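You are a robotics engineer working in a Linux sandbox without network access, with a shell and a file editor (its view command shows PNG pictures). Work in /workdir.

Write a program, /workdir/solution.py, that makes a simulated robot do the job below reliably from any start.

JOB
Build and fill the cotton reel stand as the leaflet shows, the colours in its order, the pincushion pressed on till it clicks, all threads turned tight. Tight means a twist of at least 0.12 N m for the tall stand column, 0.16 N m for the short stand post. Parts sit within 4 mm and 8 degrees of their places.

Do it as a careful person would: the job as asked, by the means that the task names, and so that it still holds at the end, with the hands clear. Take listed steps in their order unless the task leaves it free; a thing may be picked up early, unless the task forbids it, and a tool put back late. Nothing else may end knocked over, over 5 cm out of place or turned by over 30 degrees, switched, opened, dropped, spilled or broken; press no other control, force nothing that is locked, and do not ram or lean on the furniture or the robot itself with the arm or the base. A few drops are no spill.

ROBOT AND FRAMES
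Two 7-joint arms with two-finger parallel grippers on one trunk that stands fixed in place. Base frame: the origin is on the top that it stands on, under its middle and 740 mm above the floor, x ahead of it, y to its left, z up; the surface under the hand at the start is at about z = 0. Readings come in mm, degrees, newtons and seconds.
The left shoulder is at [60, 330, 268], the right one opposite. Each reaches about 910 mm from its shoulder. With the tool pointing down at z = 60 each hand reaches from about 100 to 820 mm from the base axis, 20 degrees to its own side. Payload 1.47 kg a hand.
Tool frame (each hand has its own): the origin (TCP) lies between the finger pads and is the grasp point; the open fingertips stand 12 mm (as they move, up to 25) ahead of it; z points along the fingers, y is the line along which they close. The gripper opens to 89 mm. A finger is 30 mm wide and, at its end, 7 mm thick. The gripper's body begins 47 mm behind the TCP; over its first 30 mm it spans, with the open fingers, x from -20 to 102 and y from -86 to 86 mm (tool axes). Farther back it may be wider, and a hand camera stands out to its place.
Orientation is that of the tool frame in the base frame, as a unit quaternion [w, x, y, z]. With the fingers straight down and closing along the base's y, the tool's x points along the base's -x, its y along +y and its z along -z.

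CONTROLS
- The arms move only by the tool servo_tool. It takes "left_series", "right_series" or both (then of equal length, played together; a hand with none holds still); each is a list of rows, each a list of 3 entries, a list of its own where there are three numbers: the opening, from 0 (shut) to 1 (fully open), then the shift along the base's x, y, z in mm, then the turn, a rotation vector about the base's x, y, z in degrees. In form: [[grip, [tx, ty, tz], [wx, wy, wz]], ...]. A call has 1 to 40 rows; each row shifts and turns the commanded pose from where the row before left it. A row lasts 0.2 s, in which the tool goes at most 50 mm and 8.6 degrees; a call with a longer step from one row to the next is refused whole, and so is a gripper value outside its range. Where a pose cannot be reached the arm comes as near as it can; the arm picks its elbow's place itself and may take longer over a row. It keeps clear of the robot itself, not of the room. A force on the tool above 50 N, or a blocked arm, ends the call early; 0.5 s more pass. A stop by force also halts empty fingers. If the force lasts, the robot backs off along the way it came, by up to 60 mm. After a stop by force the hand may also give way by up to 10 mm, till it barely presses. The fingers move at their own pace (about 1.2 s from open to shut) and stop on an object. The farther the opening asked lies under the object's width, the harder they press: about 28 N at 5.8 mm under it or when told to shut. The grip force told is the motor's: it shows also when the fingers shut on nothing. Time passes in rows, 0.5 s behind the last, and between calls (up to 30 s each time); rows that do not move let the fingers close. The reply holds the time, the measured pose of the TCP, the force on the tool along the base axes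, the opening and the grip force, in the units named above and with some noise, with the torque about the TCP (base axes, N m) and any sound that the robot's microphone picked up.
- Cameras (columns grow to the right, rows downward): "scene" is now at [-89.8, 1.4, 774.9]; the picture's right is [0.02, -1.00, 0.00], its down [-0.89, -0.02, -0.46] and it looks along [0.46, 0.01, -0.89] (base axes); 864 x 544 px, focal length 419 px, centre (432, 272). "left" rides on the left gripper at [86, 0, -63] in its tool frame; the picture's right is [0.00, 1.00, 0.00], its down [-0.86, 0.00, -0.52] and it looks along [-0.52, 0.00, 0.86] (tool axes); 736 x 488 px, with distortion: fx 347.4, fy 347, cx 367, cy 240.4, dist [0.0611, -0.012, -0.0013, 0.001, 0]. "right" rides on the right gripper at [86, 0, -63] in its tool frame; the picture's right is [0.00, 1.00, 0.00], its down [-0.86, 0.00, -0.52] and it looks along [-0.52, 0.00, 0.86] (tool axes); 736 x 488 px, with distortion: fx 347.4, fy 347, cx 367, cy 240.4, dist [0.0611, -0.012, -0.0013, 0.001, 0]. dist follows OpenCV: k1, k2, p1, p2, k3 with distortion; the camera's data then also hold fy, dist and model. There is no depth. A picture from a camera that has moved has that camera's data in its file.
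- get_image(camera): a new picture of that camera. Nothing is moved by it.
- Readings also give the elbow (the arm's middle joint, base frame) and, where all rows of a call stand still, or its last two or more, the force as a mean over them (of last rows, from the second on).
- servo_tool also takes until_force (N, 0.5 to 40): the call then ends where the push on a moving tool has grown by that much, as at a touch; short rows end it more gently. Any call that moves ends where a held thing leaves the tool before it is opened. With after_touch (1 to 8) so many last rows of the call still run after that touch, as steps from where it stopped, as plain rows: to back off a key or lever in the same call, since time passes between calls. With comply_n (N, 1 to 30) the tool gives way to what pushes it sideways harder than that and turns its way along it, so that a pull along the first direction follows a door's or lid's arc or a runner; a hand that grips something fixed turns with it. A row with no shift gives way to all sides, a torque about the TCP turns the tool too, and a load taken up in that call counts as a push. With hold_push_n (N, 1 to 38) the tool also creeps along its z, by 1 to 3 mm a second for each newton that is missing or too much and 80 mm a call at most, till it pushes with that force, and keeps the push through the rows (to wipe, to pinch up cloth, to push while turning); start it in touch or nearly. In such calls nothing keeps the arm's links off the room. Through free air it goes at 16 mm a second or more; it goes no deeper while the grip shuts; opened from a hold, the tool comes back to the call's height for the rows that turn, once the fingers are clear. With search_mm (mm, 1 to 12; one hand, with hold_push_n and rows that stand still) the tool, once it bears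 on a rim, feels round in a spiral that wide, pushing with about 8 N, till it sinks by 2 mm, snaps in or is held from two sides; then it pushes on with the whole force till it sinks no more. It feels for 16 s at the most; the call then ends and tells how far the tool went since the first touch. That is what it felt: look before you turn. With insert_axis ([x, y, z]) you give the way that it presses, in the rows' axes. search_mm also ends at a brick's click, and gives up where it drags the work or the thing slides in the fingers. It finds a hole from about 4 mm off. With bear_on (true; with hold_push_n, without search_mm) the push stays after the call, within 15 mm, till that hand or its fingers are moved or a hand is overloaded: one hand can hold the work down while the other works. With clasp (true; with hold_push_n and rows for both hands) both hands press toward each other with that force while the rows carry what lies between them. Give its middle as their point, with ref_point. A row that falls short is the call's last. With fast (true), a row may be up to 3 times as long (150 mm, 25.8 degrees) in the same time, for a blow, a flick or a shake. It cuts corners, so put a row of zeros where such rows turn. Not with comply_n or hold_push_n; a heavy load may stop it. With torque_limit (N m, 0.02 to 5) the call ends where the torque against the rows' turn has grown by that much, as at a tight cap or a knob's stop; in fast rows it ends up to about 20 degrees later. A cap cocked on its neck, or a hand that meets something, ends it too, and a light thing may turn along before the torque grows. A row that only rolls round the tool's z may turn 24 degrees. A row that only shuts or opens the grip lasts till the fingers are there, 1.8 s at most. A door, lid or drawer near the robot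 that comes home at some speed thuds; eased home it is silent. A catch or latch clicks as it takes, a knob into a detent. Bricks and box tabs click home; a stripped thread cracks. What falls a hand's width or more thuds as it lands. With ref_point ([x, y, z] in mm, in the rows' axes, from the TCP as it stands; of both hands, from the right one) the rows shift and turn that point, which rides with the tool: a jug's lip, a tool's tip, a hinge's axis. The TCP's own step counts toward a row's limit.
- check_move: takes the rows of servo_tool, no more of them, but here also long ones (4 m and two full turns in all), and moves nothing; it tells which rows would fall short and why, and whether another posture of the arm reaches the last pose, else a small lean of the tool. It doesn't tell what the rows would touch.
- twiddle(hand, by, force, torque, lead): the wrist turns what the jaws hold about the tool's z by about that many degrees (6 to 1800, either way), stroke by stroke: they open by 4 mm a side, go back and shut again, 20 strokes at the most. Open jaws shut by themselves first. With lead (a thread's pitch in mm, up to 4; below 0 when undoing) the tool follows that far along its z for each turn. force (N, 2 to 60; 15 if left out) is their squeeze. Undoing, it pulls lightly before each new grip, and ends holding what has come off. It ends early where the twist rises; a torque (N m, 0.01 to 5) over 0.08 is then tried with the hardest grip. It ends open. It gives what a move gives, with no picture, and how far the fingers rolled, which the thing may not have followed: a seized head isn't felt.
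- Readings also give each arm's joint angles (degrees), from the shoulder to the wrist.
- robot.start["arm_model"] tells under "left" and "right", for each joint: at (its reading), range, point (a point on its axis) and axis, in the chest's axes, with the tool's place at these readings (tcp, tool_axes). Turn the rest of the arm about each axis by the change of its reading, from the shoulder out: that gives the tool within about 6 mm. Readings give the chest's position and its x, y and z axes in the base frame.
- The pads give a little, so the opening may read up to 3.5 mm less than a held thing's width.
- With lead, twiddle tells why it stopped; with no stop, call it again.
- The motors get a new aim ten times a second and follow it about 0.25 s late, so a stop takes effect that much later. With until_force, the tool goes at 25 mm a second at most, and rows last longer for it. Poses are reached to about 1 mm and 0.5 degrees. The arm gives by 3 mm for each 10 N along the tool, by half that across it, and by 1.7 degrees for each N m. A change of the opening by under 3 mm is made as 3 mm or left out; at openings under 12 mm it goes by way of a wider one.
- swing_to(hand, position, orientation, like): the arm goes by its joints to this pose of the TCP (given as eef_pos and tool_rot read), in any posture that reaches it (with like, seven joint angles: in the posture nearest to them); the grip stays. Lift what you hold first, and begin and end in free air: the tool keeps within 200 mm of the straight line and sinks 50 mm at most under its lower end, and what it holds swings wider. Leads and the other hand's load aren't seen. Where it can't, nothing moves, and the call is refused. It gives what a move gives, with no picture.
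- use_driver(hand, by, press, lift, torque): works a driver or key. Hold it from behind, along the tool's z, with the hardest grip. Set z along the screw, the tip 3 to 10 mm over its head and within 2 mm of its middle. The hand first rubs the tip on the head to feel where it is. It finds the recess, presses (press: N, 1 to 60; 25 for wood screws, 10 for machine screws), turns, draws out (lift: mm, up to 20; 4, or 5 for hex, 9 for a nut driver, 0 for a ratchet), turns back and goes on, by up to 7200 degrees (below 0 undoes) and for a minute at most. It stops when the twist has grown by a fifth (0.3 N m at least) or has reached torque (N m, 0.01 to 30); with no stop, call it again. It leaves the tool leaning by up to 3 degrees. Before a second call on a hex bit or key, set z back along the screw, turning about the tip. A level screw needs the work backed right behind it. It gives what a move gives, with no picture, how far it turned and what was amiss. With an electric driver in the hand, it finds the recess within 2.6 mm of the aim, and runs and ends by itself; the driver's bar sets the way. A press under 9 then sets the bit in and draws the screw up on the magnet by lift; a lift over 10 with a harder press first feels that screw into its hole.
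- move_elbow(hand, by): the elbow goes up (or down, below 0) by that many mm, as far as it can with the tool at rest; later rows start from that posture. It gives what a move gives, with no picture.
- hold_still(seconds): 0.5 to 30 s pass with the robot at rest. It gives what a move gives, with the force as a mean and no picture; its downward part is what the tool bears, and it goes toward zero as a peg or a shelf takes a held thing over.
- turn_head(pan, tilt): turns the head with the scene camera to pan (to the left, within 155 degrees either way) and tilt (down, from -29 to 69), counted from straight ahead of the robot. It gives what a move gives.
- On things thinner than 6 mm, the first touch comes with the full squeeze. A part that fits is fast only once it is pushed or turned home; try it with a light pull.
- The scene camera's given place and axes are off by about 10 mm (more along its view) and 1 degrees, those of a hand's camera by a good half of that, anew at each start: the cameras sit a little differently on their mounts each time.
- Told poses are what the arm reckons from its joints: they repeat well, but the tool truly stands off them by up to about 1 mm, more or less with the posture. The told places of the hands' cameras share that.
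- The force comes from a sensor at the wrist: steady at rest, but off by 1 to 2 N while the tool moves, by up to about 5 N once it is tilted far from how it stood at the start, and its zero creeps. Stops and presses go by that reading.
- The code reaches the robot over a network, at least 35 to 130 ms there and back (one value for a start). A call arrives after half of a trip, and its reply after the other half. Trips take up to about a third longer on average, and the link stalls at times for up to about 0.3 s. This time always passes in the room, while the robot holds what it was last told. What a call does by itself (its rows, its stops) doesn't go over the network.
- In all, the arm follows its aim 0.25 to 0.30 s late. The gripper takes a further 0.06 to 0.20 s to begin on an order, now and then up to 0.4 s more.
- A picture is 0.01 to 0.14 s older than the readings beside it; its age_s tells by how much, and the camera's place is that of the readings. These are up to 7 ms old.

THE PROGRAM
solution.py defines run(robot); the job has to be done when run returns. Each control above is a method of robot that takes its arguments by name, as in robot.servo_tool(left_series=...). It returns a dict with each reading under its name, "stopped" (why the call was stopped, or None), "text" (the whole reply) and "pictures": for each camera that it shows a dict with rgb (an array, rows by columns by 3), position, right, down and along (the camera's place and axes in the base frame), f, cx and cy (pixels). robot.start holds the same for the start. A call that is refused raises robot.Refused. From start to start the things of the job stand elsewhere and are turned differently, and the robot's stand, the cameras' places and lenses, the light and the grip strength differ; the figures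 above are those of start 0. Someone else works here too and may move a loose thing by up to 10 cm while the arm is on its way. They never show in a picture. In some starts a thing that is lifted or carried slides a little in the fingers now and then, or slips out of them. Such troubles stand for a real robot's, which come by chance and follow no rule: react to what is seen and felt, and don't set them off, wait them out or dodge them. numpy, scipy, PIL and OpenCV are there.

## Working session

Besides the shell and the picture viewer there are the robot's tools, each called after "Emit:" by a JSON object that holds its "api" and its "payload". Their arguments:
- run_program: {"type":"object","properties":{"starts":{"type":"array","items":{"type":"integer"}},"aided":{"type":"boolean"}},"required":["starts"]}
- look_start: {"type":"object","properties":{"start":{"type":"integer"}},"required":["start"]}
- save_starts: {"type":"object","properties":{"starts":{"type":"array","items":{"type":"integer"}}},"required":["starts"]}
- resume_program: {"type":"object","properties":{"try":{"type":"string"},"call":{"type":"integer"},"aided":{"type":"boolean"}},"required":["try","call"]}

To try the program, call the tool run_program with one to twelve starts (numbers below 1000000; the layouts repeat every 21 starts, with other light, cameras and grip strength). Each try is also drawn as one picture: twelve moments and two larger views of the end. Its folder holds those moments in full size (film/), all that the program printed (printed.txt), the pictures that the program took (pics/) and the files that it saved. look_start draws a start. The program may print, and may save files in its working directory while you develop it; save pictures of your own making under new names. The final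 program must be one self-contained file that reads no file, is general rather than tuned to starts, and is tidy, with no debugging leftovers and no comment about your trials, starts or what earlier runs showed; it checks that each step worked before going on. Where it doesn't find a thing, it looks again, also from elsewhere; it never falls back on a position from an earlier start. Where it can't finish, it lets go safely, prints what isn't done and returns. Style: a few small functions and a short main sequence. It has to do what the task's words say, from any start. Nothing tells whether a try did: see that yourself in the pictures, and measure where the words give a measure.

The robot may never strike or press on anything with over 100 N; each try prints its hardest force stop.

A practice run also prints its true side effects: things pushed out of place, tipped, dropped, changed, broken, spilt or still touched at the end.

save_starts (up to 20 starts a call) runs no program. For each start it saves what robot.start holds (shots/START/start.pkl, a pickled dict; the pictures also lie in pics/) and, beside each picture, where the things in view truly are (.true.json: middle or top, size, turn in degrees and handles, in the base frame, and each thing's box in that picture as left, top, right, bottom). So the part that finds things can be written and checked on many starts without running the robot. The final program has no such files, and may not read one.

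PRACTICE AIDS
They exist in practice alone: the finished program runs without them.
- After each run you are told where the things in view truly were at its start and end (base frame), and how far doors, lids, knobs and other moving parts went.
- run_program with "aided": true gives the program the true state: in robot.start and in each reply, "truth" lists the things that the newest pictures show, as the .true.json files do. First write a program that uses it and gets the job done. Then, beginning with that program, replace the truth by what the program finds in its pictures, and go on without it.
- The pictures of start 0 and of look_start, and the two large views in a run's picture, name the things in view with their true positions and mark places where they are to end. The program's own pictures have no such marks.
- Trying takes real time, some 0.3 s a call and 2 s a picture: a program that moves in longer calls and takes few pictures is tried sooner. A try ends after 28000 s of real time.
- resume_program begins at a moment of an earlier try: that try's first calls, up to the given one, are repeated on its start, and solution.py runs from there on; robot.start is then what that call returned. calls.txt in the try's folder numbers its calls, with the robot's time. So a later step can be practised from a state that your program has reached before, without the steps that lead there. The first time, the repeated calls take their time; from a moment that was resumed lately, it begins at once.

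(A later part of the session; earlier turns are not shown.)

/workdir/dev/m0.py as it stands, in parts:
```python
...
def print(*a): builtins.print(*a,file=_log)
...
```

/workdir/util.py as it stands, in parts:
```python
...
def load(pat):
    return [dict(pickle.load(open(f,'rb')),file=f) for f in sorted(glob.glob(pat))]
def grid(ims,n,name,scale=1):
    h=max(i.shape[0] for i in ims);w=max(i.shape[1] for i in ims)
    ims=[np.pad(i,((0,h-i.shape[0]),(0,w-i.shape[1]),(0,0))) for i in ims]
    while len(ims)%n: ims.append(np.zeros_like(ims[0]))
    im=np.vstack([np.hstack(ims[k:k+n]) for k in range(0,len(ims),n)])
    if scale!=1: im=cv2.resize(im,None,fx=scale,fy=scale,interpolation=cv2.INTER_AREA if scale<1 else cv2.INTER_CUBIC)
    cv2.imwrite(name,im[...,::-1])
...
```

View /workdir/start0/pics/000_scene.png

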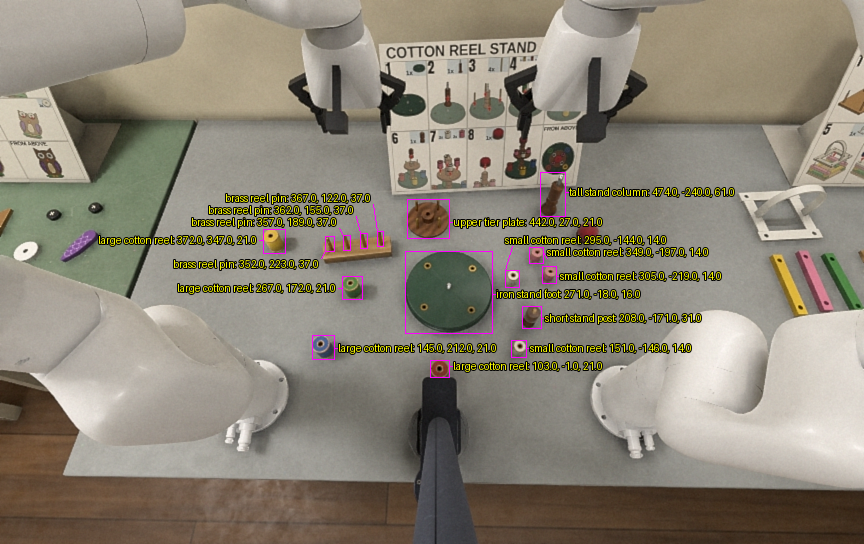

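```bash
cd /workdir; cat > dev/lay.py <<'E'
import json,glob,pickle,numpy as np
np.set_printoptions(suppress=True,linewidth=220,precision=0)
SH={'iron stand foot':'F','brass reel pin':'p','large cotton reel':'L','upper tier plate':'PL','small cotton reel':'s','tall stand column':'C','short stand post':'P'}
for s in range(20):
    T={}
    for f in glob.glob(f'shots/{s}/pics/*.true.json'):
        for t in json.load(open(f))['things']: T[(t['name'],tuple(t['centre']))]=t
    st=pickle.load(open(f'shots/{s}/start.pkl','rb'))
    print(s,'head' if 'head pan, tilt' in st else 'room',np.array(st['left_eef_pos']),np.array(st['right_eef_pos']),' '.join(f"{SH.get(t['name'],t['name'])}({t['centre'][0]:.0f},{t['centre'][1]:.0f}"+(f";{t['yaw']:.0f},z{t['foot_top_z'][0]:.0f}" if 'foot' in t['name'] else '')+')' for t in sorted(T.values(),key=lambda t:t['name'])))
print(st['arm_model']['left'])
print(st.keys())
E
python3 dev/lay.py
```

```text
0 head [441. 141. 278.] [ 358. -160.  349.] p(352,223) p(357,189) p(362,155) p(367,122) F(271,-18;-93,z0) L(145,212) L(267,172) L(103,-1) L(372,347) P(208,-171) s(349,-197) s(151,-146) s(305,-219) s(295,-144) C(474,-240) PL(442,27)
1 head [363. 147. 322.] [ 439. -146.  291.] p(383,221) p(383,187) p(383,153) p(383,119) F(272,-3;-90,z0) L(445,103) L(478,228) L(446,-65) L(217,196) P(466,-180) s(102,-149) s(197,-166) s(134,-20) s(214,-306) C(407,-257) PL(304,-168)
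2 room [359. 465. 351.] [389.  41. 335.] p(273,592) p(272,558) p(272,524) p(271,490) F(232,290;179,z0) L(308,102) L(88,548) L(175,559) L(498,311) pincushion(353,5) P(427,-73) s(455,187) s(342,160) s(393,137) C(77,103) PL(186,472)
3 room [560.  22. 263.] [ 406. -307.  278.] F(278,-120;-90,z0) L(265,12) L(441,38) L(262,137) pin block(347,80) pincushion(383,-328) reel stand leaflet(645,-155) P(58,-156) s(321,-297) s(468,-265) s(368,-243) C(275,-374) PL(458,-135)
4 head [344. 186. 344.] [ 358. -157.  319.] p(363,251) p(360,217) p(356,184) p(352,150) F(277,-10;-93,z0) L(143,124) L(132,207) L(132,39) L(444,116) P(419,-100) s(354,-226) s(149,-113) s(78,-185) s(407,-226) C(375,-163) PL(436,-2)
5 head [389.  44. 284.] [ 393. -318.  274.] p(383,109) p(370,78) p(356,46) p(343,15) F(303,-129;-99,z0) L(272,155) L(307,221) L(262,11) L(133,89) P(136,-163) s(75,-102) s(54,-201) s(266,-296) s(444,-399) C(293,-424) PL(441,-318)
6 room [369. 133. 340.] [ 361. -152.  317.] p(305,254) p(297,221) p(289,188) p(280,155) F(261,-18;-90,z0) L(427,55) L(469,200) L(157,216) pin block(293,205) pincushion(432,-172) reel stand leaflet(630,-105) P(320,-238) s(476,-231) s(355,-169) C(97,-164) PL(430,-33)
7 head [403. 229. 271.] [382. -84. 338.] p(326,287) p(321,253) p(316,219) p(311,186) F(241,33;-91,z0) L(127,192) L(403,253) L(52,230) L(211,267) P(93,7) s(361,-231) s(442,-151) s(363,-346) s(378,-113) C(119,-143) PL(410,-3)
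8 room [351. 174. 350.] [ 415. -205.  268.] p(407,257) p(412,224) p(418,190) p(423,157) F(306,-26;-107,z0) L(253,206) L(311,276) L(191,155) L(67,181) P(510,-62) s(314,143) s(277,-206) s(182,-187) s(116,-100) C(461,41) PL(437,-217)
9 room [432. 165. 299.] [ 546. -323.  260.] p(381,198) p(384,165) p(386,131) p(389,97) F(153,-15;95,z0) L(270,147) L(401,-65) L(344,-73) pin block(385,148) pincushion(206,-253) reel stand leaflet(651,-20) P(361,32) s(328,97) s(500,-39) C(482,192) PL(403,-174)
10 room [383. 260. 330.] [384. -79. 296.] p(369,302) p(360,269) p(351,237) p(343,204) F(316,53;-73,z0) L(287,362) L(176,280) L(475,123) pin block(356,253) reel stand leaflet(640,87) P(493,-24) s(388,-258) C(233,212) PL(465,270)
11 room [371. 125. 300.] [ 425. -182.  254.] p(385,212) p(368,182) p(352,152) p(335,123) F(292,-7;-90,z0) L(482,116) L(202,268) L(51,103) L(510,252) pin block(360,167) pincushion(375,-243) reel stand leaflet(640,-31) P(355,-163) s(414,-171) PL(457,-33)
12 head [358. 159. 331.] [ 439. -146.  246.] p(406,244) p(410,210) p(415,176) p(419,143) F(253,-92;174,z0) L(83,-113) L(493,252) L(252,154) L(158,63) P(299,-239) s(265,-372) s(399,-207) s(320,147) s(365,-293) C(438,-143) PL(436,-48)
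13 head [436. 155. 250.] [ 442. -320.  256.] p(346,276) p(348,242) p(350,208) p(352,174) F(280,-31;-94,z0) L(271,317) L(128,188) L(109,-31) L(228,154) P(289,-299) s(84,57) s(168,137) s(413,-369) s(378,-251) C(203,-181) PL(447,-5)
14 head [430. 170. 262.] [ 418. -198.  280.] p(366,259) p(357,226) p(349,193) p(341,160) F(270,-30;-93,z0) L(488,141) L(265,129) L(89,223) L(167,233) P(450,-295) s(421,93) s(237,-176) s(126,-20) s(106,-216) C(133,64) PL(445,-21)
15 room [410. 214. 319.] [ 442. -139.  268.] p(482,274) p(486,240) p(489,206) p(493,172) F(287,39;176,z0) L(7,228) L(285,220) L(444,399) L(196,299) pin block(487,223) reel stand leaflet(642,80) P(337,-204) s(254,-109) s(229,233) C(481,-98) PL(465,12)
16 room [412. 339. 304.] [389. -43. 315.] p(296,363) p(292,329) p(288,295) p(285,262) F(228,130;-90,z0) L(212,286) L(283,481) L(106,425) pin block(290,312) pincushion(343,-99) reel stand leaflet(594,152) s(410,-187) s(64,49) s(284,-21) C(352,-19) PL(395,167)
17 head [446. 124. 267.] [ 404. -225.  276.] p(377,219) p(369,186) p(361,152) p(353,119) F(221,-32;167,z0) L(288,186) L(480,121) L(277,335) L(109,169) P(256,-225) s(241,120) s(407,-145) s(397,-294) s(433,62) C(315,-196) PL(413,-34)
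18 room [438. 150. 296.] [ 361. -150.  319.] p(360,266) p(360,232) p(360,198) p(361,164) F(210,93;-114,z0) L(278,-115) L(473,94) L(419,100) L(201,285) P(351,-58) s(184,-157) s(455,-106) s(207,-285) s(369,-194) C(492,28) PL(464,-217)
19 room [492. 305. 258.] [ 433. -164.  295.] p(448,234) p(428,206) p(409,179) p(389,151) F(180,-12;12,z0) L(129,128) L(242,204) L(294,156) pincushion(474,-290) P(205,-249) s(179,-158) s(330,-252) s(469,44) s(489,-158) C(253,-176) PL(378,-49)
{'at': [76.75, -22.1, -64.92, 120.0, -21.15, 70.97, -159.22], 'range': [[-175.0, 175.0], [-116.0, 118.0], [-175.0, 175.0], [-3.0, 181.0], [-175.0, 175.0], [-95.0, 178.0], [-175.0, 175.0]], 'point': [[60.0, 330.0, 0.0], [60.0, 330.0, 0.0], [34.7, 437.3, 271.5], [85.8, 428.1, 279.9], [420.6, 331.4, 236.9], [420.6, 331.4, 236.9], [491.8, 304.5, 140.0]], 'axis': [[0.0, 0.0, -1.0], [0.9734, 0.2292, 0.0], [0.0862, -0.3661, -0.9266], [0.2203, 0.914, -0.3407], [-0.8846, 0.3344, 0.3251], [0.3538, 0.9353, 0.0005], [-0.0011, -0.0002, 1.0]], 'slides': [False, False, False, False, False, False, False], 'tcp': [491.9, 304.5, -9.8], 'tool_axes': [[-1.0, -0.0012, -0.0011], [-0.0012, 1.0, 0.0002], [0.0011, 0.0002, -1.0]]}
dict_keys(['stopped', 'text', 'clock', 'left_eef_pos', 'left_tool_rot', 'left_ft_force', 'left_torque', 'left_grip_width', 'left_grip_force', 'left_joint angles', 'left_elbow', 'right_eef_pos', 'right_tool_rot', 'right_ft_force', 'right_torque', 'right_grip_width', 'right_grip_force', 'right_joint angles', 'right_elbow', 'chest position', 'chest axes', 'pictures', 'arm_model'])
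```

```bash
cd /workdir; df -h . | tail -1; cat runs/005_start0/calls.txt | head -20; ls runs/005_start0/pics | head -8; cat runs/005_start0/pics/$(ls runs/005_start0/pics | grep json | sed -n 5p); python3 - <<'E'
import pickle,numpy as np
for s in range(20):
    st=pickle.load(open(f'shots/{s}/start.pkl','rb'))
    p=st['pictures']['left'];q=st['pictures']['right']
    print(s,st['chest position'],st['arm_model']['left']['point'][0],st['arm_model']['right']['point'][0],st['arm_model']['right']['axis'][0],p['f'],p['fy'],p['cx'],p['cy'],p['dist'],p['rgb'].shape,q['f'],st['left_grip_width'])
E
```

```text
/dev/vda        252G  1.7G   80G   3% /
1 3.8 s swing_to
2 7.3 s swing_to
3 12.3 s servo_tool
4 12.4 s get_image
5 14.2 s servo_tool
6 14.3 s get_image
7 16.2 s servo_tool
8 16.2 s get_image
9 18.1 s servo_tool
10 18.2 s get_image
11 20.0 s servo_tool
12 20.1 s get_image
13 21.9 s servo_tool
14 22.0 s get_image
15 23.8 s servo_tool
16 23.9 s get_image
17 25.5 s servo_tool
18 25.6 s get_image
19 28.4 s servo_tool
20 28.5 s get_image
000_left.json
000_left.png
000_right.json
000_right.png
000_scene.json
000_scene.png
006_right.json
006_right.png
{"position": [189.5, 62.5, 204.2], "right": [0.711, 0.7031, 0.0048], "down": [0.6005, -0.6108, 0.5161], "along": [0.3659, -0.3641, -0.8566], "f": 347.4, "cx": 367.0, "cy": 240.4, "fy": 347.0, "dist": [0.0611, -0.012, -0.0013, 0.001, 0], "model": "radial", "age_s": 0.024}0 [-0.0, 0.1, 268.2] [60.0, 330.0, 0.0] [60.0, -330.0, 0.0] [0.0, 0.0, 1.0] 347.4 347.0 367.0 240.4 [ 0.0611 -0.012  -0.0013  0.001   0.    ] (488, 736, 3) 347.4 88.7
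1 [0.1, -0.1, 267.9] [60.0, 330.0, 0.0] [60.0, -330.0, 0.0] [0.0, 0.0, 1.0] 347.4 347.0 367.0 240.4 [ 0.0611 -0.012  -0.0013  0.001   0.    ] (488, 736, 3) 347.4 88.8
2 [0.0, -0.1, 268.1] [60.0, 330.0, 0.0] [60.0, -330.0, 0.0] [0.0, 0.0, 1.0] 347.4 347.0 367.0 240.4 [ 0.0611 -0.012  -0.0013  0.001   0.    ] (488, 736, 3) 347.4 88.9
3 [-0.1, -0.0, 268.1] [60.0, 330.0, 0.0] [60.0, -330.0, 0.0] [0.0, 0.0, 1.0] 347.4 347.0 367.0 240.4 [ 0.0611 -0.012  -0.0013  0.001   0.    ] (488, 736, 3) 347.4 88.8
4 [0.1, -0.1, 267.9] [60.0, 330.0, 0.0] [60.0, -330.0, 0.0] [0.0, 0.0, 1.0] 347.4 347.0 367.0 240.4 [ 0.0611 -0.012  -0.0013  0.001   0.    ] (488, 736, 3) 347.4 88.7
5 [0.1, 0.1, 268.0] [60.0, 330.0, 0.0] [60.0, -330.0, 0.0] [0.0, 0.0, 1.0] 347.4 347.0 367.0 240.4 [ 0.0611 -0.012  -0.0013  0.001   0.    ] (488, 736, 3) 347.4 88.8
6 [-0.0, 0.1, 268.1] [60.0, 330.0, 0.0] [60.0, -330.0, 0.0] [0.0, 0.0, 1.0] 347.4 347.0 367.0 240.4 [ 0.0611 -0.012  -0.0013  0.001   0.    ] (488, 736, 3) 347.4 88.9
7 [-0.1, -0.0, 268.1] [60.0, 330.0, 0.0] [60.0, -330.0, 0.0] [0.0, 0.0, 1.0] 347.4 347.0 367.0 240.4 [ 0.0611 -0.012  -0.0013  0.001   0.    ] (488, 736, 3) 347.4 88.8
8 [-0.2, 0.0, 268.1] [60.0, 330.0, 0.0] [60.0, -330.0, 0.0] [0.0, 0.0, 1.0] 347.4 347.0 367.0 240.4 [ 0.0611 -0.012  -0.0013  0.001   0.    ] (488, 736, 3) 347.4 88.8
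9 [-0.0, -0.0, 268.1] [60.0, 330.0, 0.0] [60.0, -330.0, 0.0] [0.0, 0.0, 1.0] 347.4 347.0 367.0 240.4 [ 0.0611 -0.012  -0.0013  0.001   0.    ] (488, 736, 3) 347.4 88.7
10 [0.1, -0.0, 268.0] [60.0, 330.0, 0.0] [60.0, -330.0, 0.0] [0.0, 0.0, 1.0] 347.4 347.0 367.0 240.4 [ 0.0611 -0.012  -0.0013  0.001   0.    ] (488, 736, 3) 347.4 88.8
11 [0.1, 0.0, 267.8] [60.0, 330.0, 0.0] [60.0, -330.0, 0.0] [0.0, 0.0, 1.0] 347.4 347.0 367.0 240.4 [ 0.0611 -0.012  -0.0013  0.001   0.    ] (488, 736, 3) 347.4 88.9
12 [-0.0, 0.0, 268.1] [60.0, 330.0, 0.0] [60.0, -330.0, 0.0] [0.0, 0.0, 1.0] 347.4 347.0 367.0 240.4 [ 0.0611 -0.012  -0.0013  0.001   0.    ] (488, 736, 3) 347.4 88.9
13 [0.1, 0.0, 268.0] [60.0, 330.0, 0.0] [60.0, -330.0, 0.0] [0.0, 0.0, 1.0] 347.4 347.0 367.0 240.4 [ 0.0611 -0.012  -0.0013  0.001   0.    ] (488, 736, 3) 347.4 88.8
14 [-0.1, -0.0, 268.1] [60.0, 330.0, 0.0] [60.0, -330.0, 0.0] [0.0, 0.0, 1.0] 347.4 347.0 367.0 240.4 [ 0.0611 -0.012  -0.0013  0.001   0.    ] (488, 736, 3) 347.4 88.8
15 [-0.1, 0.2, 267.9] [60.0, 330.0, 0.0] [60.0, -330.0, 0.0] [0.0, 0.0, 1.0] 347.4 347.0 367.0 240.4 [ 0.0611 -0.012  -0.0013  0.001   0.    ] (488, 736, 3) 347.4 88.8
16 [-0.1, -0.0, 267.9] [60.0, 330.0, 0.0] [60.0, -330.0, 0.0] [0.0, 0.0, 1.0] 347.4 347.0 367.0 240.4 [ 0.0611 -0.012  -0.0013  0.001   0.    ] (488, 736, 3) 347.4 89.0
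17 [-0.1, -0.0, 267.8] [60.0, 330.0, 0.0] [60.0, -330.0, 0.0] [0.0, 0.0, 1.0] 347.4 347.0 367.0 240.4 [ 0.0611 -0.012  -0.0013  0.001   0.    ] (488, 736, 3) 347.4 88.8
18 [0.1, 0.0, 268.2] [60.0, 330.0, 0.0] [60.0, -330.0, 0.0] [0.0, 0.0, 1.0] 347.4 347.0 367.0 240.4 [ 0.0611 -0.012  -0.0013  0.001   0.    ] (488, 736, 3) 347.4 88.8
19 [0.1, -0.0, 268.1] [60.0, 330.0, 0.0] [60.0, -330.0, 0.0] [0.0, 0.0, 1.0] 347.4 347.0 367.0 240.4 [ 0.0611 -0.012  -0.0013  0.001   0.    ] (488, 736, 3) 347.4 88.9
```

```bash
cd /workdir; cat > dev/rec.py <<'E'


# ---------------------------------------------------------------- dev recorder
import pickle as _pk, builtins as _bi, time as _time
np.set_printoptions(suppress=True, linewidth=220, precision=1)
_log = open("log.txt", "w", buffering=1)
def dbg(*a): _bi.print(*a, file=_log)
def print(*a): _bi.print(*a); dbg("PRINT", *a)
class _Rec:
    def __init__(s, robot):
        s._r = robot; s.start = robot.start; s.Refused = robot.Refused; s.n = 0; s.last = dict(robot.start); s.truth = robot.start.get('truth'); s.tag = ''
    def __getattr__(s, name):
        f = getattr(s._r, name)
        def call(**k):
            try: r = f(**k)
            except s.Refused as e:
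                dbg('   REFUSED', name, str(e)[:300]); raise
            s.n += 1
            if name == 'get_image':
                h = k['camera']; pic = dict(r['pictures'][h]); s.truth = r.get('truth')
                if h != 'scene':
                    pic.update(p=np.array(s.last[h + '_eef_pos']), R=rotation_of(s.last[h + '_tool_rot']), w=s.last[h + '_grip_width'], hand=h)
                pic['truth'] = s.truth; pic['png'] = cv2.imencode('.png', pic.pop('rgb'))[1].tobytes()
                _pk.dump(pic, open(f'v{s.n:04d}_{h[0]}{s.tag}.pkl', 'wb')); dbg(f'   #{s.n} image {h}')
            elif name == 'check_move':
                dbg(f'   #{s.n} check', r['text'][:200].replace('\n', ' '))
            else:
                s.last = r; h = k.get('hand') or ('left' if 'left_series' in k else 'right')
                x = {a: b for a, b in k.items() if not a.endswith('series') and a not in ('hand', 'orientation', 'like', 'position')}
                dbg(f"   #{s.n} t{r['clock']:.0f} {name[:5]} {h[0]}", np.array(r[h + '_eef_pos']), 'f', np.array(r[h + '_ft_force']), 'tz %.2f' % r[h + '_torque'][2], 'w', r[h + '_grip_width'],
                    x or '', r['stopped'] or '', r.get('heard') or '', np.round(r[h + '_joint angles']).astype(int) if name == 'swing_to' else '')
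            return r
        return call
_run = run
def run(robot):
    t = _time.time(); dbg('wall start', _time.strftime('%H:%M:%S'))
    try: (globals().get('experiment') or _run)(_Rec(robot))
    finally: dbg('wall', _time.time() - t, 'cpu', _time.process_time())
E
cat > dev/motion0.py <<'E'
import cv2
import numpy as np
from scipy.spatial.transform import Rotation

STILL = np.zeros(3)
def wrap(a): return (a + 180) % 360 - 180
def heading(a): return np.array([np.cos(np.radians(a)), np.sin(np.radians(a))])
def bearing(v): return np.degrees(np.arctan2(v[1], v[0]))
def rotation_of(q): return Rotation.from_quat([*q[1:], q[0]]).as_matrix()
def tool(yaw, pitch=0):
    return Rotation.from_euler("ZY", [yaw, -pitch], degrees=True).as_matrix() @ np.diag([-1., 1, -1])

class Arm:
    def __init__(self, robot, hand):
        self.robot, self.hand = robot, hand
        self.base = np.array(robot.start["arm_model"][hand]["point"][0][:2])
        self.side = np.sign(self.base[1])
        self.opening = 1.0
        self.read(robot.start)
    def read(self, reply):
        self.reply = reply
        self.p = np.array(reply[self.hand + "_eef_pos"])
        self.R = rotation_of(reply[self.hand + "_tool_rot"])
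        self.width = reply[self.hand + "_grip_width"]
        return reply["stopped"]
    def rows(self, rows, **options):
        rows = [[float(self.opening), list(map(float, d)), list(map(float, w))] for d, w in rows]
        for k in range(0, len(rows), 40):
            stopped = self.read(self.robot.servo_tool(**{self.hand + "_series": rows[k:k + 40]}, **options))
            if stopped: return stopped
    def line(self, p, R=None, step=45, **options):
        d = p - self.p
        w = STILL if R is None else Rotation.from_matrix(R @ self.R.T).as_rotvec(degrees=True)
        n = int(max(np.linalg.norm(d) / step, np.linalg.norm(w) / 8)) + 1
        return self.rows([(d / n, w / n)] * n, **options)
    def swing(self, p, R):
        az = bearing(p[:2] - self.base)
        roll = wrap(bearing(R[:2, 1]) + 90 - az)
        like = [-self.side * az, -15, 0, 120, 0, 75, self.side * roll]
        q = np.roll(Rotation.from_matrix(R).as_quat(), 1)
        return self.read(self.robot.swing_to(hand=self.hand, position=list(map(float, p)), orientation=list(map(float, q)), like=list(map(float, like))))
    def out(self, az, radius, z, roll=0, pitch=0):
        return np.array([*(self.base + radius * heading(az)), z]), tool(az + 180 + roll, pitch)
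    def park(self):
        self.swing(*self.out(75 * self.side, 420, 320))
    def look(self):
        return self.robot.get_image(camera=self.hand)
def run(robot): pass
E
cat > dev/x_survey.py <<'E'
def experiment(robot):
    L,R=Arm(robot,'left'),Arm(robot,'right')
    T=list(robot.start['truth'])
    robot.tag='_s'
    for a,azs in ((R,[45]),(L,[-65,-15,45])):
        for az in azs:
            a.swing(*a.out(az*a.side,475,330)); a.look(); T+=robot.truth
    L.park()
    for az in (-15,-65):
        R.swing(*R.out(az*R.side,475,330)); R.look(); T+=robot.truth
    c=np.array([t for t in T if 'foot' in t['name']][0]['centre'][:2])
    robot.tag='_c'
    for a in (R,L):
        d=c-a.base; az=bearing(d); r=np.clip(np.linalg.norm(d),260,600)
        a.swing(*a.out(az,r,300,-110))
        for roll,z,dr,pitch in ((-110,260,0,0),(-55,170,0,0),(0,170,40,0),(55,200,0,0),(110,170,0,0),(60,260,0,20),(0,260,-30,25)):
            a.line(*a.out(az,r+dr,z,roll,pitch)); a.look()
        a.line(*a.out(az,r,300)); 
        if a is R: a.park()
E
cat dev/motion0.py dev/rec.py dev/x_survey.py > solution.py
```

```text
(no output)
```

Emit:
{"api": "run_program", "payload": {"starts": [2,5,9], "aided": true}}

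```text
start 2: the program crashed; ended at 18 s after 14 calls; force stops 0; side effects: none; picture: runs/014_start2/film.png
truly, at the start (base frame, mm): iron stand foot middle [232.0, 290.0, 16.0], turned 179.0 degrees; brass reel pin middle [273.0, 592.0, 37.0], turned 89.0 degrees; brass reel pin middle [272.0, 558.0, 37.0], turned 89.0 degrees; brass reel pin middle [272.0, 524.0, 37.0], turned 89.0 degrees; brass reel pin middle [271.0, 490.0, 37.0], turned 89.0 degrees; large cotton reel middle [308.0, 102.0, 21.0], turned 45.0 degrees; large cotton reel middle [88.0, 548.0, 21.0], turned 154.0 degrees; large cotton reel middle [175.0, 559.0, 21.0], turned -144.0 degrees; large cotton reel middle [498.0, 311.0, 21.0], turned 162.0 degrees; upper tier plate middle [186.0, 472.0, 21.0], turned 177.0 degrees; small cotton reel middle [455.0, 187.0, 14.0], turned -167.0 degrees; small cotton reel middle [342.0, 160.0, 14.0], turned 80.0 degrees; small cotton reel middle [393.0, 137.0, 14.0], turned 141.0 degrees; tall stand column middle [77.0, 103.0, 61.0], turned -82.0 degrees; short stand post middle [427.0, -73.0, 31.0], turned 39.0 degrees; pincushion middle [353.0, 5.0, 18.0], turned 111.0 degrees
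truly, at the end (base frame, mm): iron stand foot middle [232.0, 290.0, 16.0], turned 179.0 degrees; brass reel pin middle [273.0, 592.0, 37.0], turned 89.0 degrees; brass reel pin middle [272.0, 558.0, 37.0], turned 89.0 degrees; brass reel pin middle [272.0, 524.0, 37.0], turned 89.0 degrees; brass reel pin middle [271.0, 490.0, 37.0], turned 89.0 degrees; large cotton reel middle [308.0, 102.0, 21.0], turned 45.0 degrees; large cotton reel middle [88.0, 548.0, 21.0], turned 154.0 degrees; large cotton reel middle [175.0, 559.0, 21.0], turned -144.0 degrees; large cotton reel middle [498.0, 311.0, 21.0], turned 162.0 degrees; upper tier plate middle [186.0, 472.0, 21.0], turned 177.0 degrees; small cotton reel middle [169.0, 122.0, 14.0], turned -116.0 degrees; small cotton reel middle [455.0, 187.0, 14.0], turned -167.0 degrees; small cotton reel middle [342.0, 160.0, 14.0], turned 80.0 degrees; small cotton reel middle [393.0, 137.0, 14.0], turned 141.0 degrees; tall stand column middle [77.0, 103.0, 61.0], turned -82.0 degrees; short stand post middle [427.0, -73.0, 31.0], turned 39.0 degrees
Traceback (most recent call last):
  File "solution.py", line 85, in run
    try: (globals().get('experiment') or _run)(_Rec(robot))
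         ~~~~~~~~~~~~~~~~~~~~~~~~~~~~~~~~~~~~~^^^^^^^^^^^^^
  File "solution.py", line 101, in experiment
    a.swing(*a.out(az,r,300,-110))
    ~~~~~~~^^^^^^^^^^^^^^^^^^^^^^^
  File "solution.py", line 41, in swing
    return self.read(self.robot.swing_to(hand=self.hand, position=list(map(float, p)), orientation=list(map(float, q)), like=list(map(float, like))))
                     ~~~~~~~~~~~~~~~~~~~^^^^^^^^^^^^^^^^^^^^^^^^^^^^^^^^^^^^^^^^^^^^^^^^^^^^^^^^^^^^^^^^^^^^^^^^^^^^^^^^^^^^^^^^^^^^^^^^^^^^^^^^^^^^
  File "solution.py", line 63, in call
    try: r = f(**k)
             ~^^^^^
Refused: it found no way there; nothing moved

start 5: the program ran to its end; ended at 59 s after 46 calls; force stops 0; side effects: none; picture: runs/014_start5/film.png
truly, at the start (base frame, mm): iron stand foot middle [303.0, -129.0, 16.0], turned -99.0 degrees; brass reel pin middle [383.0, 109.0, 37.0], turned 67.0 degrees; brass reel pin middle [370.0, 78.0, 37.0], turned 67.0 degrees; brass reel pin middle [356.0, 46.0, 37.0], turned 67.0 degrees; brass reel pin middle [343.0, 15.0, 37.0], turned 67.0 degrees; large cotton reel middle [272.0, 155.0, 21.0], turned 37.0 degrees; large cotton reel middle [307.0, 221.0, 21.0], turned -141.0 degrees; large cotton reel middle [262.0, 11.0, 21.0], turned 177.0 degrees; large cotton reel middle [133.0, 89.0, 21.0], turned 90.0 degrees; upper tier plate middle [441.0, -318.0, 21.0], turned 175.0 degrees; small cotton reel middle [75.0, -102.0, 14.0], turned -68.0 degrees; small cotton reel middle [54.0, -201.0, 14.0], turned 158.0 degrees; small cotton reel middle [266.0, -296.0, 14.0], turned 51.0 degrees; small cotton reel middle [444.0, -399.0, 14.0], turned 133.0 degrees; tall stand column middle [293.0, -424.0, 61.0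], turned 95.0 degrees; short stand post middle [136.0, -163.0, 31.0], turned -112.0 degrees
truly, at the end (base frame, mm): iron stand foot middle [303.0, -129.0, 16.0], turned -99.0 degrees; brass reel pin middle [383.0, 109.0, 37.0], turned 67.0 degrees; brass reel pin middle [370.0, 78.0, 37.0], turned 67.0 degrees; brass reel pin middle [356.0, 46.0, 37.0], turned 67.0 degrees; brass reel pin middle [343.0, 15.0, 37.0], turned 67.0 degrees; large cotton reel middle [272.0, 155.0, 21.0], turned 37.0 degrees; large cotton reel middle [307.0, 221.0, 21.0], turned -141.0 degrees; large cotton reel middle [262.0, 11.0, 21.0], turned 177.0 degrees; large cotton reel middle [133.0, 89.0, 21.0], turned 90.0 degrees; upper tier plate middle [441.0, -318.0, 21.0], turned 175.0 degrees; small cotton reel middle [75.0, -102.0, 14.0], turned -68.0 degrees; small cotton reel middle [54.0, -201.0, 14.0], turned 158.0 degrees; small cotton reel middle [266.0, -296.0, 14.0], turned 51.0 degrees; small cotton reel middle [444.0, -399.0, 14.0], turned 133.0 degrees; tall stand column middle [293.0, -424.0, 61.0], turned 95.0 degrees; short stand post middle [136.0, -163.0, 31.0], turned -112.0 degrees

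start 9: the program ran to its end; ended at 61 s after 46 calls; force stops 0; side effects: none; picture: runs/014_start9/film.png
truly, at the start (base frame, mm): iron stand foot middle [153.0, -15.0, 16.0], turned 95.0 degrees; brass reel pin middle [381.0, 198.0, 37.0], turned 95.0 degrees; brass reel pin middle [384.0, 165.0, 37.0], turned 95.0 degrees; brass reel pin middle [386.0, 131.0, 37.0], turned 95.0 degrees; brass reel pin middle [389.0, 97.0, 37.0], turned 95.0 degrees; large cotton reel middle [270.0, 147.0, 21.0], turned 173.0 degrees; large cotton reel middle [401.0, -65.0, 21.0], turned 10.0 degrees; large cotton reel middle [344.0, -73.0, 21.0], turned 91.0 degrees; upper tier plate middle [403.0, -174.0, 21.0], turned 170.0 degrees; small cotton reel middle [328.0, 97.0, 14.0], turned -79.0 degrees; small cotton reel middle [500.0, -39.0, 14.0], turned -115.0 degrees; tall stand column middle [482.0, 192.0, 61.0], turned 49.0 degrees; short stand post middle [361.0, 32.0, 31.0], turned 123.0 degrees; pincushion middle [206.0, -253.0, 18.0], turned 168.0 degrees; pin block middle [385.0, 148.0, 11.0], turned -85.0 degrees; reel stand leaflet middle [651.0, -20.0, 133.0], turned -90.0 degrees
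truly, at the end (base frame, mm): iron stand foot middle [153.0, -15.0, 16.0], turned 95.0 degrees; brass reel pin middle [381.0, 198.0, 37.0], turned 95.0 degrees; brass reel pin middle [384.0, 165.0, 37.0], turned 95.0 degrees; brass reel pin middle [386.0, 131.0, 37.0], turned 95.0 degrees; large cotton reel middle [113.0, -213.0, 21.0], turned 176.0 degrees; large cotton reel middle [270.0, 147.0, 21.0], turned 173.0 degrees; large cotton reel middle [401.0, -65.0, 21.0], turned 10.0 degrees; large cotton reel middle [344.0, -73.0, 21.0], turned 91.0 degrees; upper tier plate middle [403.0, -174.0, 21.0], turned 170.0 degrees; small cotton reel middle [256.0, -160.0, 14.0], turned -6.0 degrees; small cotton reel middle [328.0, 97.0, 14.0], turned -79.0 degrees; small cotton reel middle [500.0, -39.0, 14.0], turned -115.0 degrees; tall stand column middle [482.0, 192.0, 61.0], turned 49.0 degrees; short stand post middle [361.0, 32.0, 31.0], turned 123.0 degrees; pincushion middle [206.0, -253.0, 18.0], turned 168.0 degrees; basket slat middle [293.0, -695.0, 6.0], turned 1.0 degrees
```

```bash
cd /workdir; grep -h wall runs/01[4-6]*/log.txt; cat runs/014*/log.txt
```

```text
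wall start 07:18:42
wall 16.748868942260742 cpu 0.536992667
wall start 07:18:41
wall 56.00461959838867 cpu 0.985800253
wall start 07:18:42
wall 58.67151761054993 cpu 1.004010485
wall start 07:18:42
   #1 t3 swing r [ 395.3 -666.2  330.3] f [ 0.2  0.3 -0.3] tz 0.00 w 88.9    [ -7  -1 -38 101  -1  80   1]
   #2 image right
   #3 t7 swing l [ 260.1 -100.6  329.8] f [-0.1  0.   0.2] tz 0.00 w 88.9    [ 56  -1   9 101   0  80   0]
   #4 image left
   #5 t9 swing l [519.3 209.2 329.7] f [-0.1 -0.1  0. ] tz 0.00 w 88.9    [ 29  -1 -14 102   0  79   0]
   #6 image left
   #7 t11 swing l [395.5 665.9 330. ] f [ 0.2 -0.3  0.2] tz 0.00 w 88.9    [ -4  -1 -41 101   0  80   0]
   #8 image left
   #9 t13 swing l [168.3 735.9 319.7] f [0.1 0.1 0.1] tz 0.01 w 88.9    [-77 -12   2 114   0  78   0]
   #10 t16 swing r [ 518.8 -209.   329.8] f [ 0.   0.2 -0.1] tz 0.00 w 88.9    [ 21  -1  -6 101   0  80   0]
   #11 image right
   #12 t18 swing r [261.5  99.9 330.1] f [0.1 0.1 0.1] tz 0.01 w 88.9    [ 44  -1  21 101   0  80   0]
   #13 image right
   REFUSED swing_to it found no way there; nothing moved
wall 16.748868942260742 cpu 0.536992667
wall start 07:18:41
   #1 t4 swing r [ 396.2 -666.1  329.2] f [0.2 0.1 0. ] tz 0.00 w 88.8    [-36  -1  -8 101   0  79   0]
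   #2 image right
   #3 t7 swing l [ 260.7 -100.7  330. ] f [0.8 0.3 0.1] tz 0.01 w 88.8    [ 56  -1   9 101   0  80   0]
   #4 image left
   #5 t10 swing l [518.4 205.1 330.4] f [0.3 0.1 0.2] tz 0.01 w 88.8    [ 29  -1 -14 101   0  80   1]
   #6 image left
   #7 t13 swing l [395.6 665.4 329.8] f [0.5 0.2 0.2] tz 0.01 w 88.8    [-41  -1  -4 102   0  79   0]
   #8 image left
   #9 t14 swing l [167.5 735.6 319.3] f [-0.2  0.2  0.3] tz 0.01 w 88.8    [-77 -12   2 114   0  77   0]
   #10 t16 swing r [ 518.4 -205.5  330.1] f [ 0.1  0.4 -0.1] tz 0.00 w 88.8    [ -5  -1  20 101   0  80   0]
   #11 image right
   #12 t18 swing r [260.2 100.6 329.5] f [0.2 0.1 0.1] tz 0.00 w 88.8    [ 21  -1  44 101   1  80   0]
   #13 image right
   #14 t21 swing r [ 302.7 -129.4  300.2] f [0.3 0.1 0. ] tz 0.00 w 88.8    [ 37 -32   2 134   1  78 109]
   #15 t22 servo r [ 303.5 -128.2  260. ] f [-0.2  0.1  0.4] tz -0.01 w 88.8    
   #16 image right
   #17 t24 servo r [ 302.3 -129.2  168.9] f [ 0.1  0.2 -0.2] tz -0.01 w 88.8    
   #18 image right
   #19 t26 servo r [ 334.1 -102.9  171.5] f [ 0.2  0.2 -0.2] tz -0.01 w 88.8    
   #20 image right
   #21 t28 servo r [ 303.1 -129.2  199.5] f [0.2 0.4 0. ] tz -0.01 w 88.8    
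   #22 image right
   #23 t30 servo r [ 302.9 -129.2  169.9] f [0.2 0.1 0. ] tz 0.00 w 88.8    
   #24 image right
   #25 t32 servo r [ 303.5 -128.9  260.2] f [ 0.2  0.2 -0.1] tz -0.02 w 88.8    
   #26 image right
   #27 t34 servo r [ 279.3 -148.5  260.2] f [-0.1  0.1  0. ] tz 0.01 w 88.8    
   #28 image right
   #29 t36 servo r [ 302.4 -128.5  300.8] f [ 0.1  0.3 -0.2] tz -0.01 w 88.8    
   #30 t39 swing r [ 168.3 -735.6  319.8] f [ 0.2  0.  -0.1] tz -0.01 w 88.8    [-77 -11   2 114   1  78  -1]
   #31 t43 swing l [ 302.6 -129.3  300.5] f [0.4 0.1 0.1] tz 0.00 w 88.8    [  57    8    6   96   -1   77 -109]
   #32 t44 servo l [ 303.2 -128.4  259.6] f [0.2 0.  0.2] tz 0.01 w 88.8    
   #33 image left
   #34 t46 servo l [ 303.7 -129.5  170.2] f [ 0.2 -0.4  0.3] tz 0.01 w 88.8    
   #35 image left
   #36 t48 servo l [ 321.5 -165.   169.8] f [0.1 0.3 0. ] tz 0.01 w 88.8    
   #37 image left
   #38 t51 servo l [ 303.8 -129.2  200.3] f [0.2 0.  0. ] tz 0.01 w 88.8    
   #39 image left
   #40 t53 servo l [ 302.9 -128.3  169.2] f [0.3 0.  0.2] tz 0.01 w 88.8    
   #41 image left
   #42 t55 servo l [ 302.5 -129.2  261.1] f [0.3 1.  0.4] tz 0.06 w 88.8    
   #43 image left
   #44 t57 servo l [ 289.2 -103.2  260. ] f [0.  0.1 0. ] tz 0.03 w 88.8    
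   #45 image left
   #46 t58 servo l [ 303.  -128.8  299.9] f [-0.2  0.3  0. ] tz 0.01 w 88.8    
wall 56.00461959838867 cpu 0.985800253
wall start 07:18:42
   #1 t4 swing r [ 395.5 -665.9  330. ] f [-0.1  0.3 -0.2] tz 0.00 w 88.7    [-38  -1  -7 101   0  80   0]
   #2 image right
   #3 t8 swing l [ 260.7 -100.9  329.9] f [ 0.1  0.1 -0.3] tz 0.00 w 88.7    [ 54  -1  11 101   0  80   0]
   #4 image left
   #5 t9 swing l [519.4 209.2 330. ] f [-0.1  0.   0.3] tz 0.00 w 88.7    [ 27  -1 -12 101   0  80   0]
   #6 image left
   #7 t12 swing l [395.1 666.1 329.7] f [ 0.1  0.2 -0.4] tz 0.00 w 88.7    [ -5  -1 -39 101  -1  80   0]
   #8 image left
   #9 t14 swing l [168.7 735.4 319.4] f [-0.1 -0.1  0.3] tz 0.01 w 88.7    [-76 -12   1 114   0  78   0]
   #10 t16 swing r [ 519.  -208.5  330.3] f [-0.1  0.1  0. ] tz 0.00 w 88.7    [ -6  -1  21 101   0  80   0]
   #11 image right
   #12 t20 swing r [260.8 101.1 329.8] f [0.  0.  0.2] tz -0.01 w 88.7    [ 60  -1   5 101   0  80   0]
   #13 image right
   #14 t23 swing r [153.1 -15.2 299.8] f [-0.2  0.2  0.3] tz -0.01 w 88.7    [ 71 -30   2 133   1  77 109]
   #15 t24 servo r [153.4 -14.1 260. ] f [ 0.  -0.2  0.2] tz -0.01 w 88.7    
   #16 image right
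   #17 t26 servo r [151.9 -15.6 169.4] f [-0.1 -0.1 -0.1] tz 0.00 w 88.7    
   #18 image right
   #19 t28 servo r [165.5  24.4 171.2] f [-0.2  0.2 -0.2] tz -0.01 w 88.7    
   #20 image right
   #21 t30 servo r [152.4 -15.7 199.4] f [-0.1 -0.1  0.2] tz 0.00 w 88.7    
   #22 image right
   #23 t32 servo r [153.3 -15.  170. ] f [-0.3  0.1  0.1] tz 0.01 w 88.7    
   #24 image right
   #25 t34 servo r [152.7 -15.1 260.5] f [-0.1  0.3  0. ] tz 0.00 w 88.7    
   #26 image right
   #27 t36 servo r [144.9 -43.4 259. ] f [-0.3  0.   0.2] tz 0.02 w 88.7    
   #28 image right
   #29 t38 servo r [153.1 -15.6 300. ] f [ 0.  -0.2  0.2] tz -0.01 w 88.7    
   #30 t42 swing r [ 168.6 -735.8  320.5] f [-0.2  0.1 -0.2] tz 0.00 w 88.7    [-77 -12   1 114   0  77   0]
   #31 t46 swing l [152.7 -14.8 300. ] f [0.2 0.2 0.4] tz 0.00 w 88.7    [  76  -24   -1  128   -1   75 -109]
   #32 t47 servo l [153.6 -14.8 260. ] f [-0.1  0.5 -0.2] tz 0.00 w 88.7    
   #33 image left
   #34 t49 servo l [152.7 -15.  169.8] f [-0.2  0.1  0. ] tz 0.00 w 88.7    
   #35 image left
   #36 t51 servo l [162.9 -53.4 169.2] f [-0.1  0.2  0. ] tz 0.00 w 88.7    
   #37 image left
   #38 t53 servo l [153.  -15.2 200.7] f [0.2 0.1 0. ] tz 0.00 w 88.7    
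   #39 image left
   #40 t55 servo l [153.4 -15.2 168.9] f [0.1 0.4 0. ] tz 0.00 w 88.7    
   #41 image left
   #42 t57 servo l [152.8 -15.4 260.7] f [-0.3 -0.2 -0.3] tz -0.01 w 88.7    
   #43 image left
   #44 t59 servo l [144.3  14.8 259.9] f [-0.3  0.1 -0.3] tz -0.01 w 88.7    
   #45 image left
   #46 t61 servo l [153.5 -15.9 300.6] f [-0.4  0.4 -0.2] tz 0.00 w 88.7    
wall 58.67151761054993 cpu 1.004010485
```

```bash
cd /workdir; cat >> util.py <<'E'
def loadv(pat):
    out=[]
    for f in sorted(glob.glob(pat)):
        p=pickle.load(open(f,'rb'));p['rgb']=cv2.imdecode(np.frombuffer(p.pop('png'),np.uint8),1);p['file']=f;out.append(p)
    return out
E
python3 -c "
from util import *
grid([p['rgb'] for p in loadv('runs/014_start5/v*_s.pkl')],2,'tmp/a.png')
grid([p['rgb'] for p in loadv('runs/014_start2/v*_s.pkl')],2,'tmp/b.png')
"
```

```text
(no output)
```

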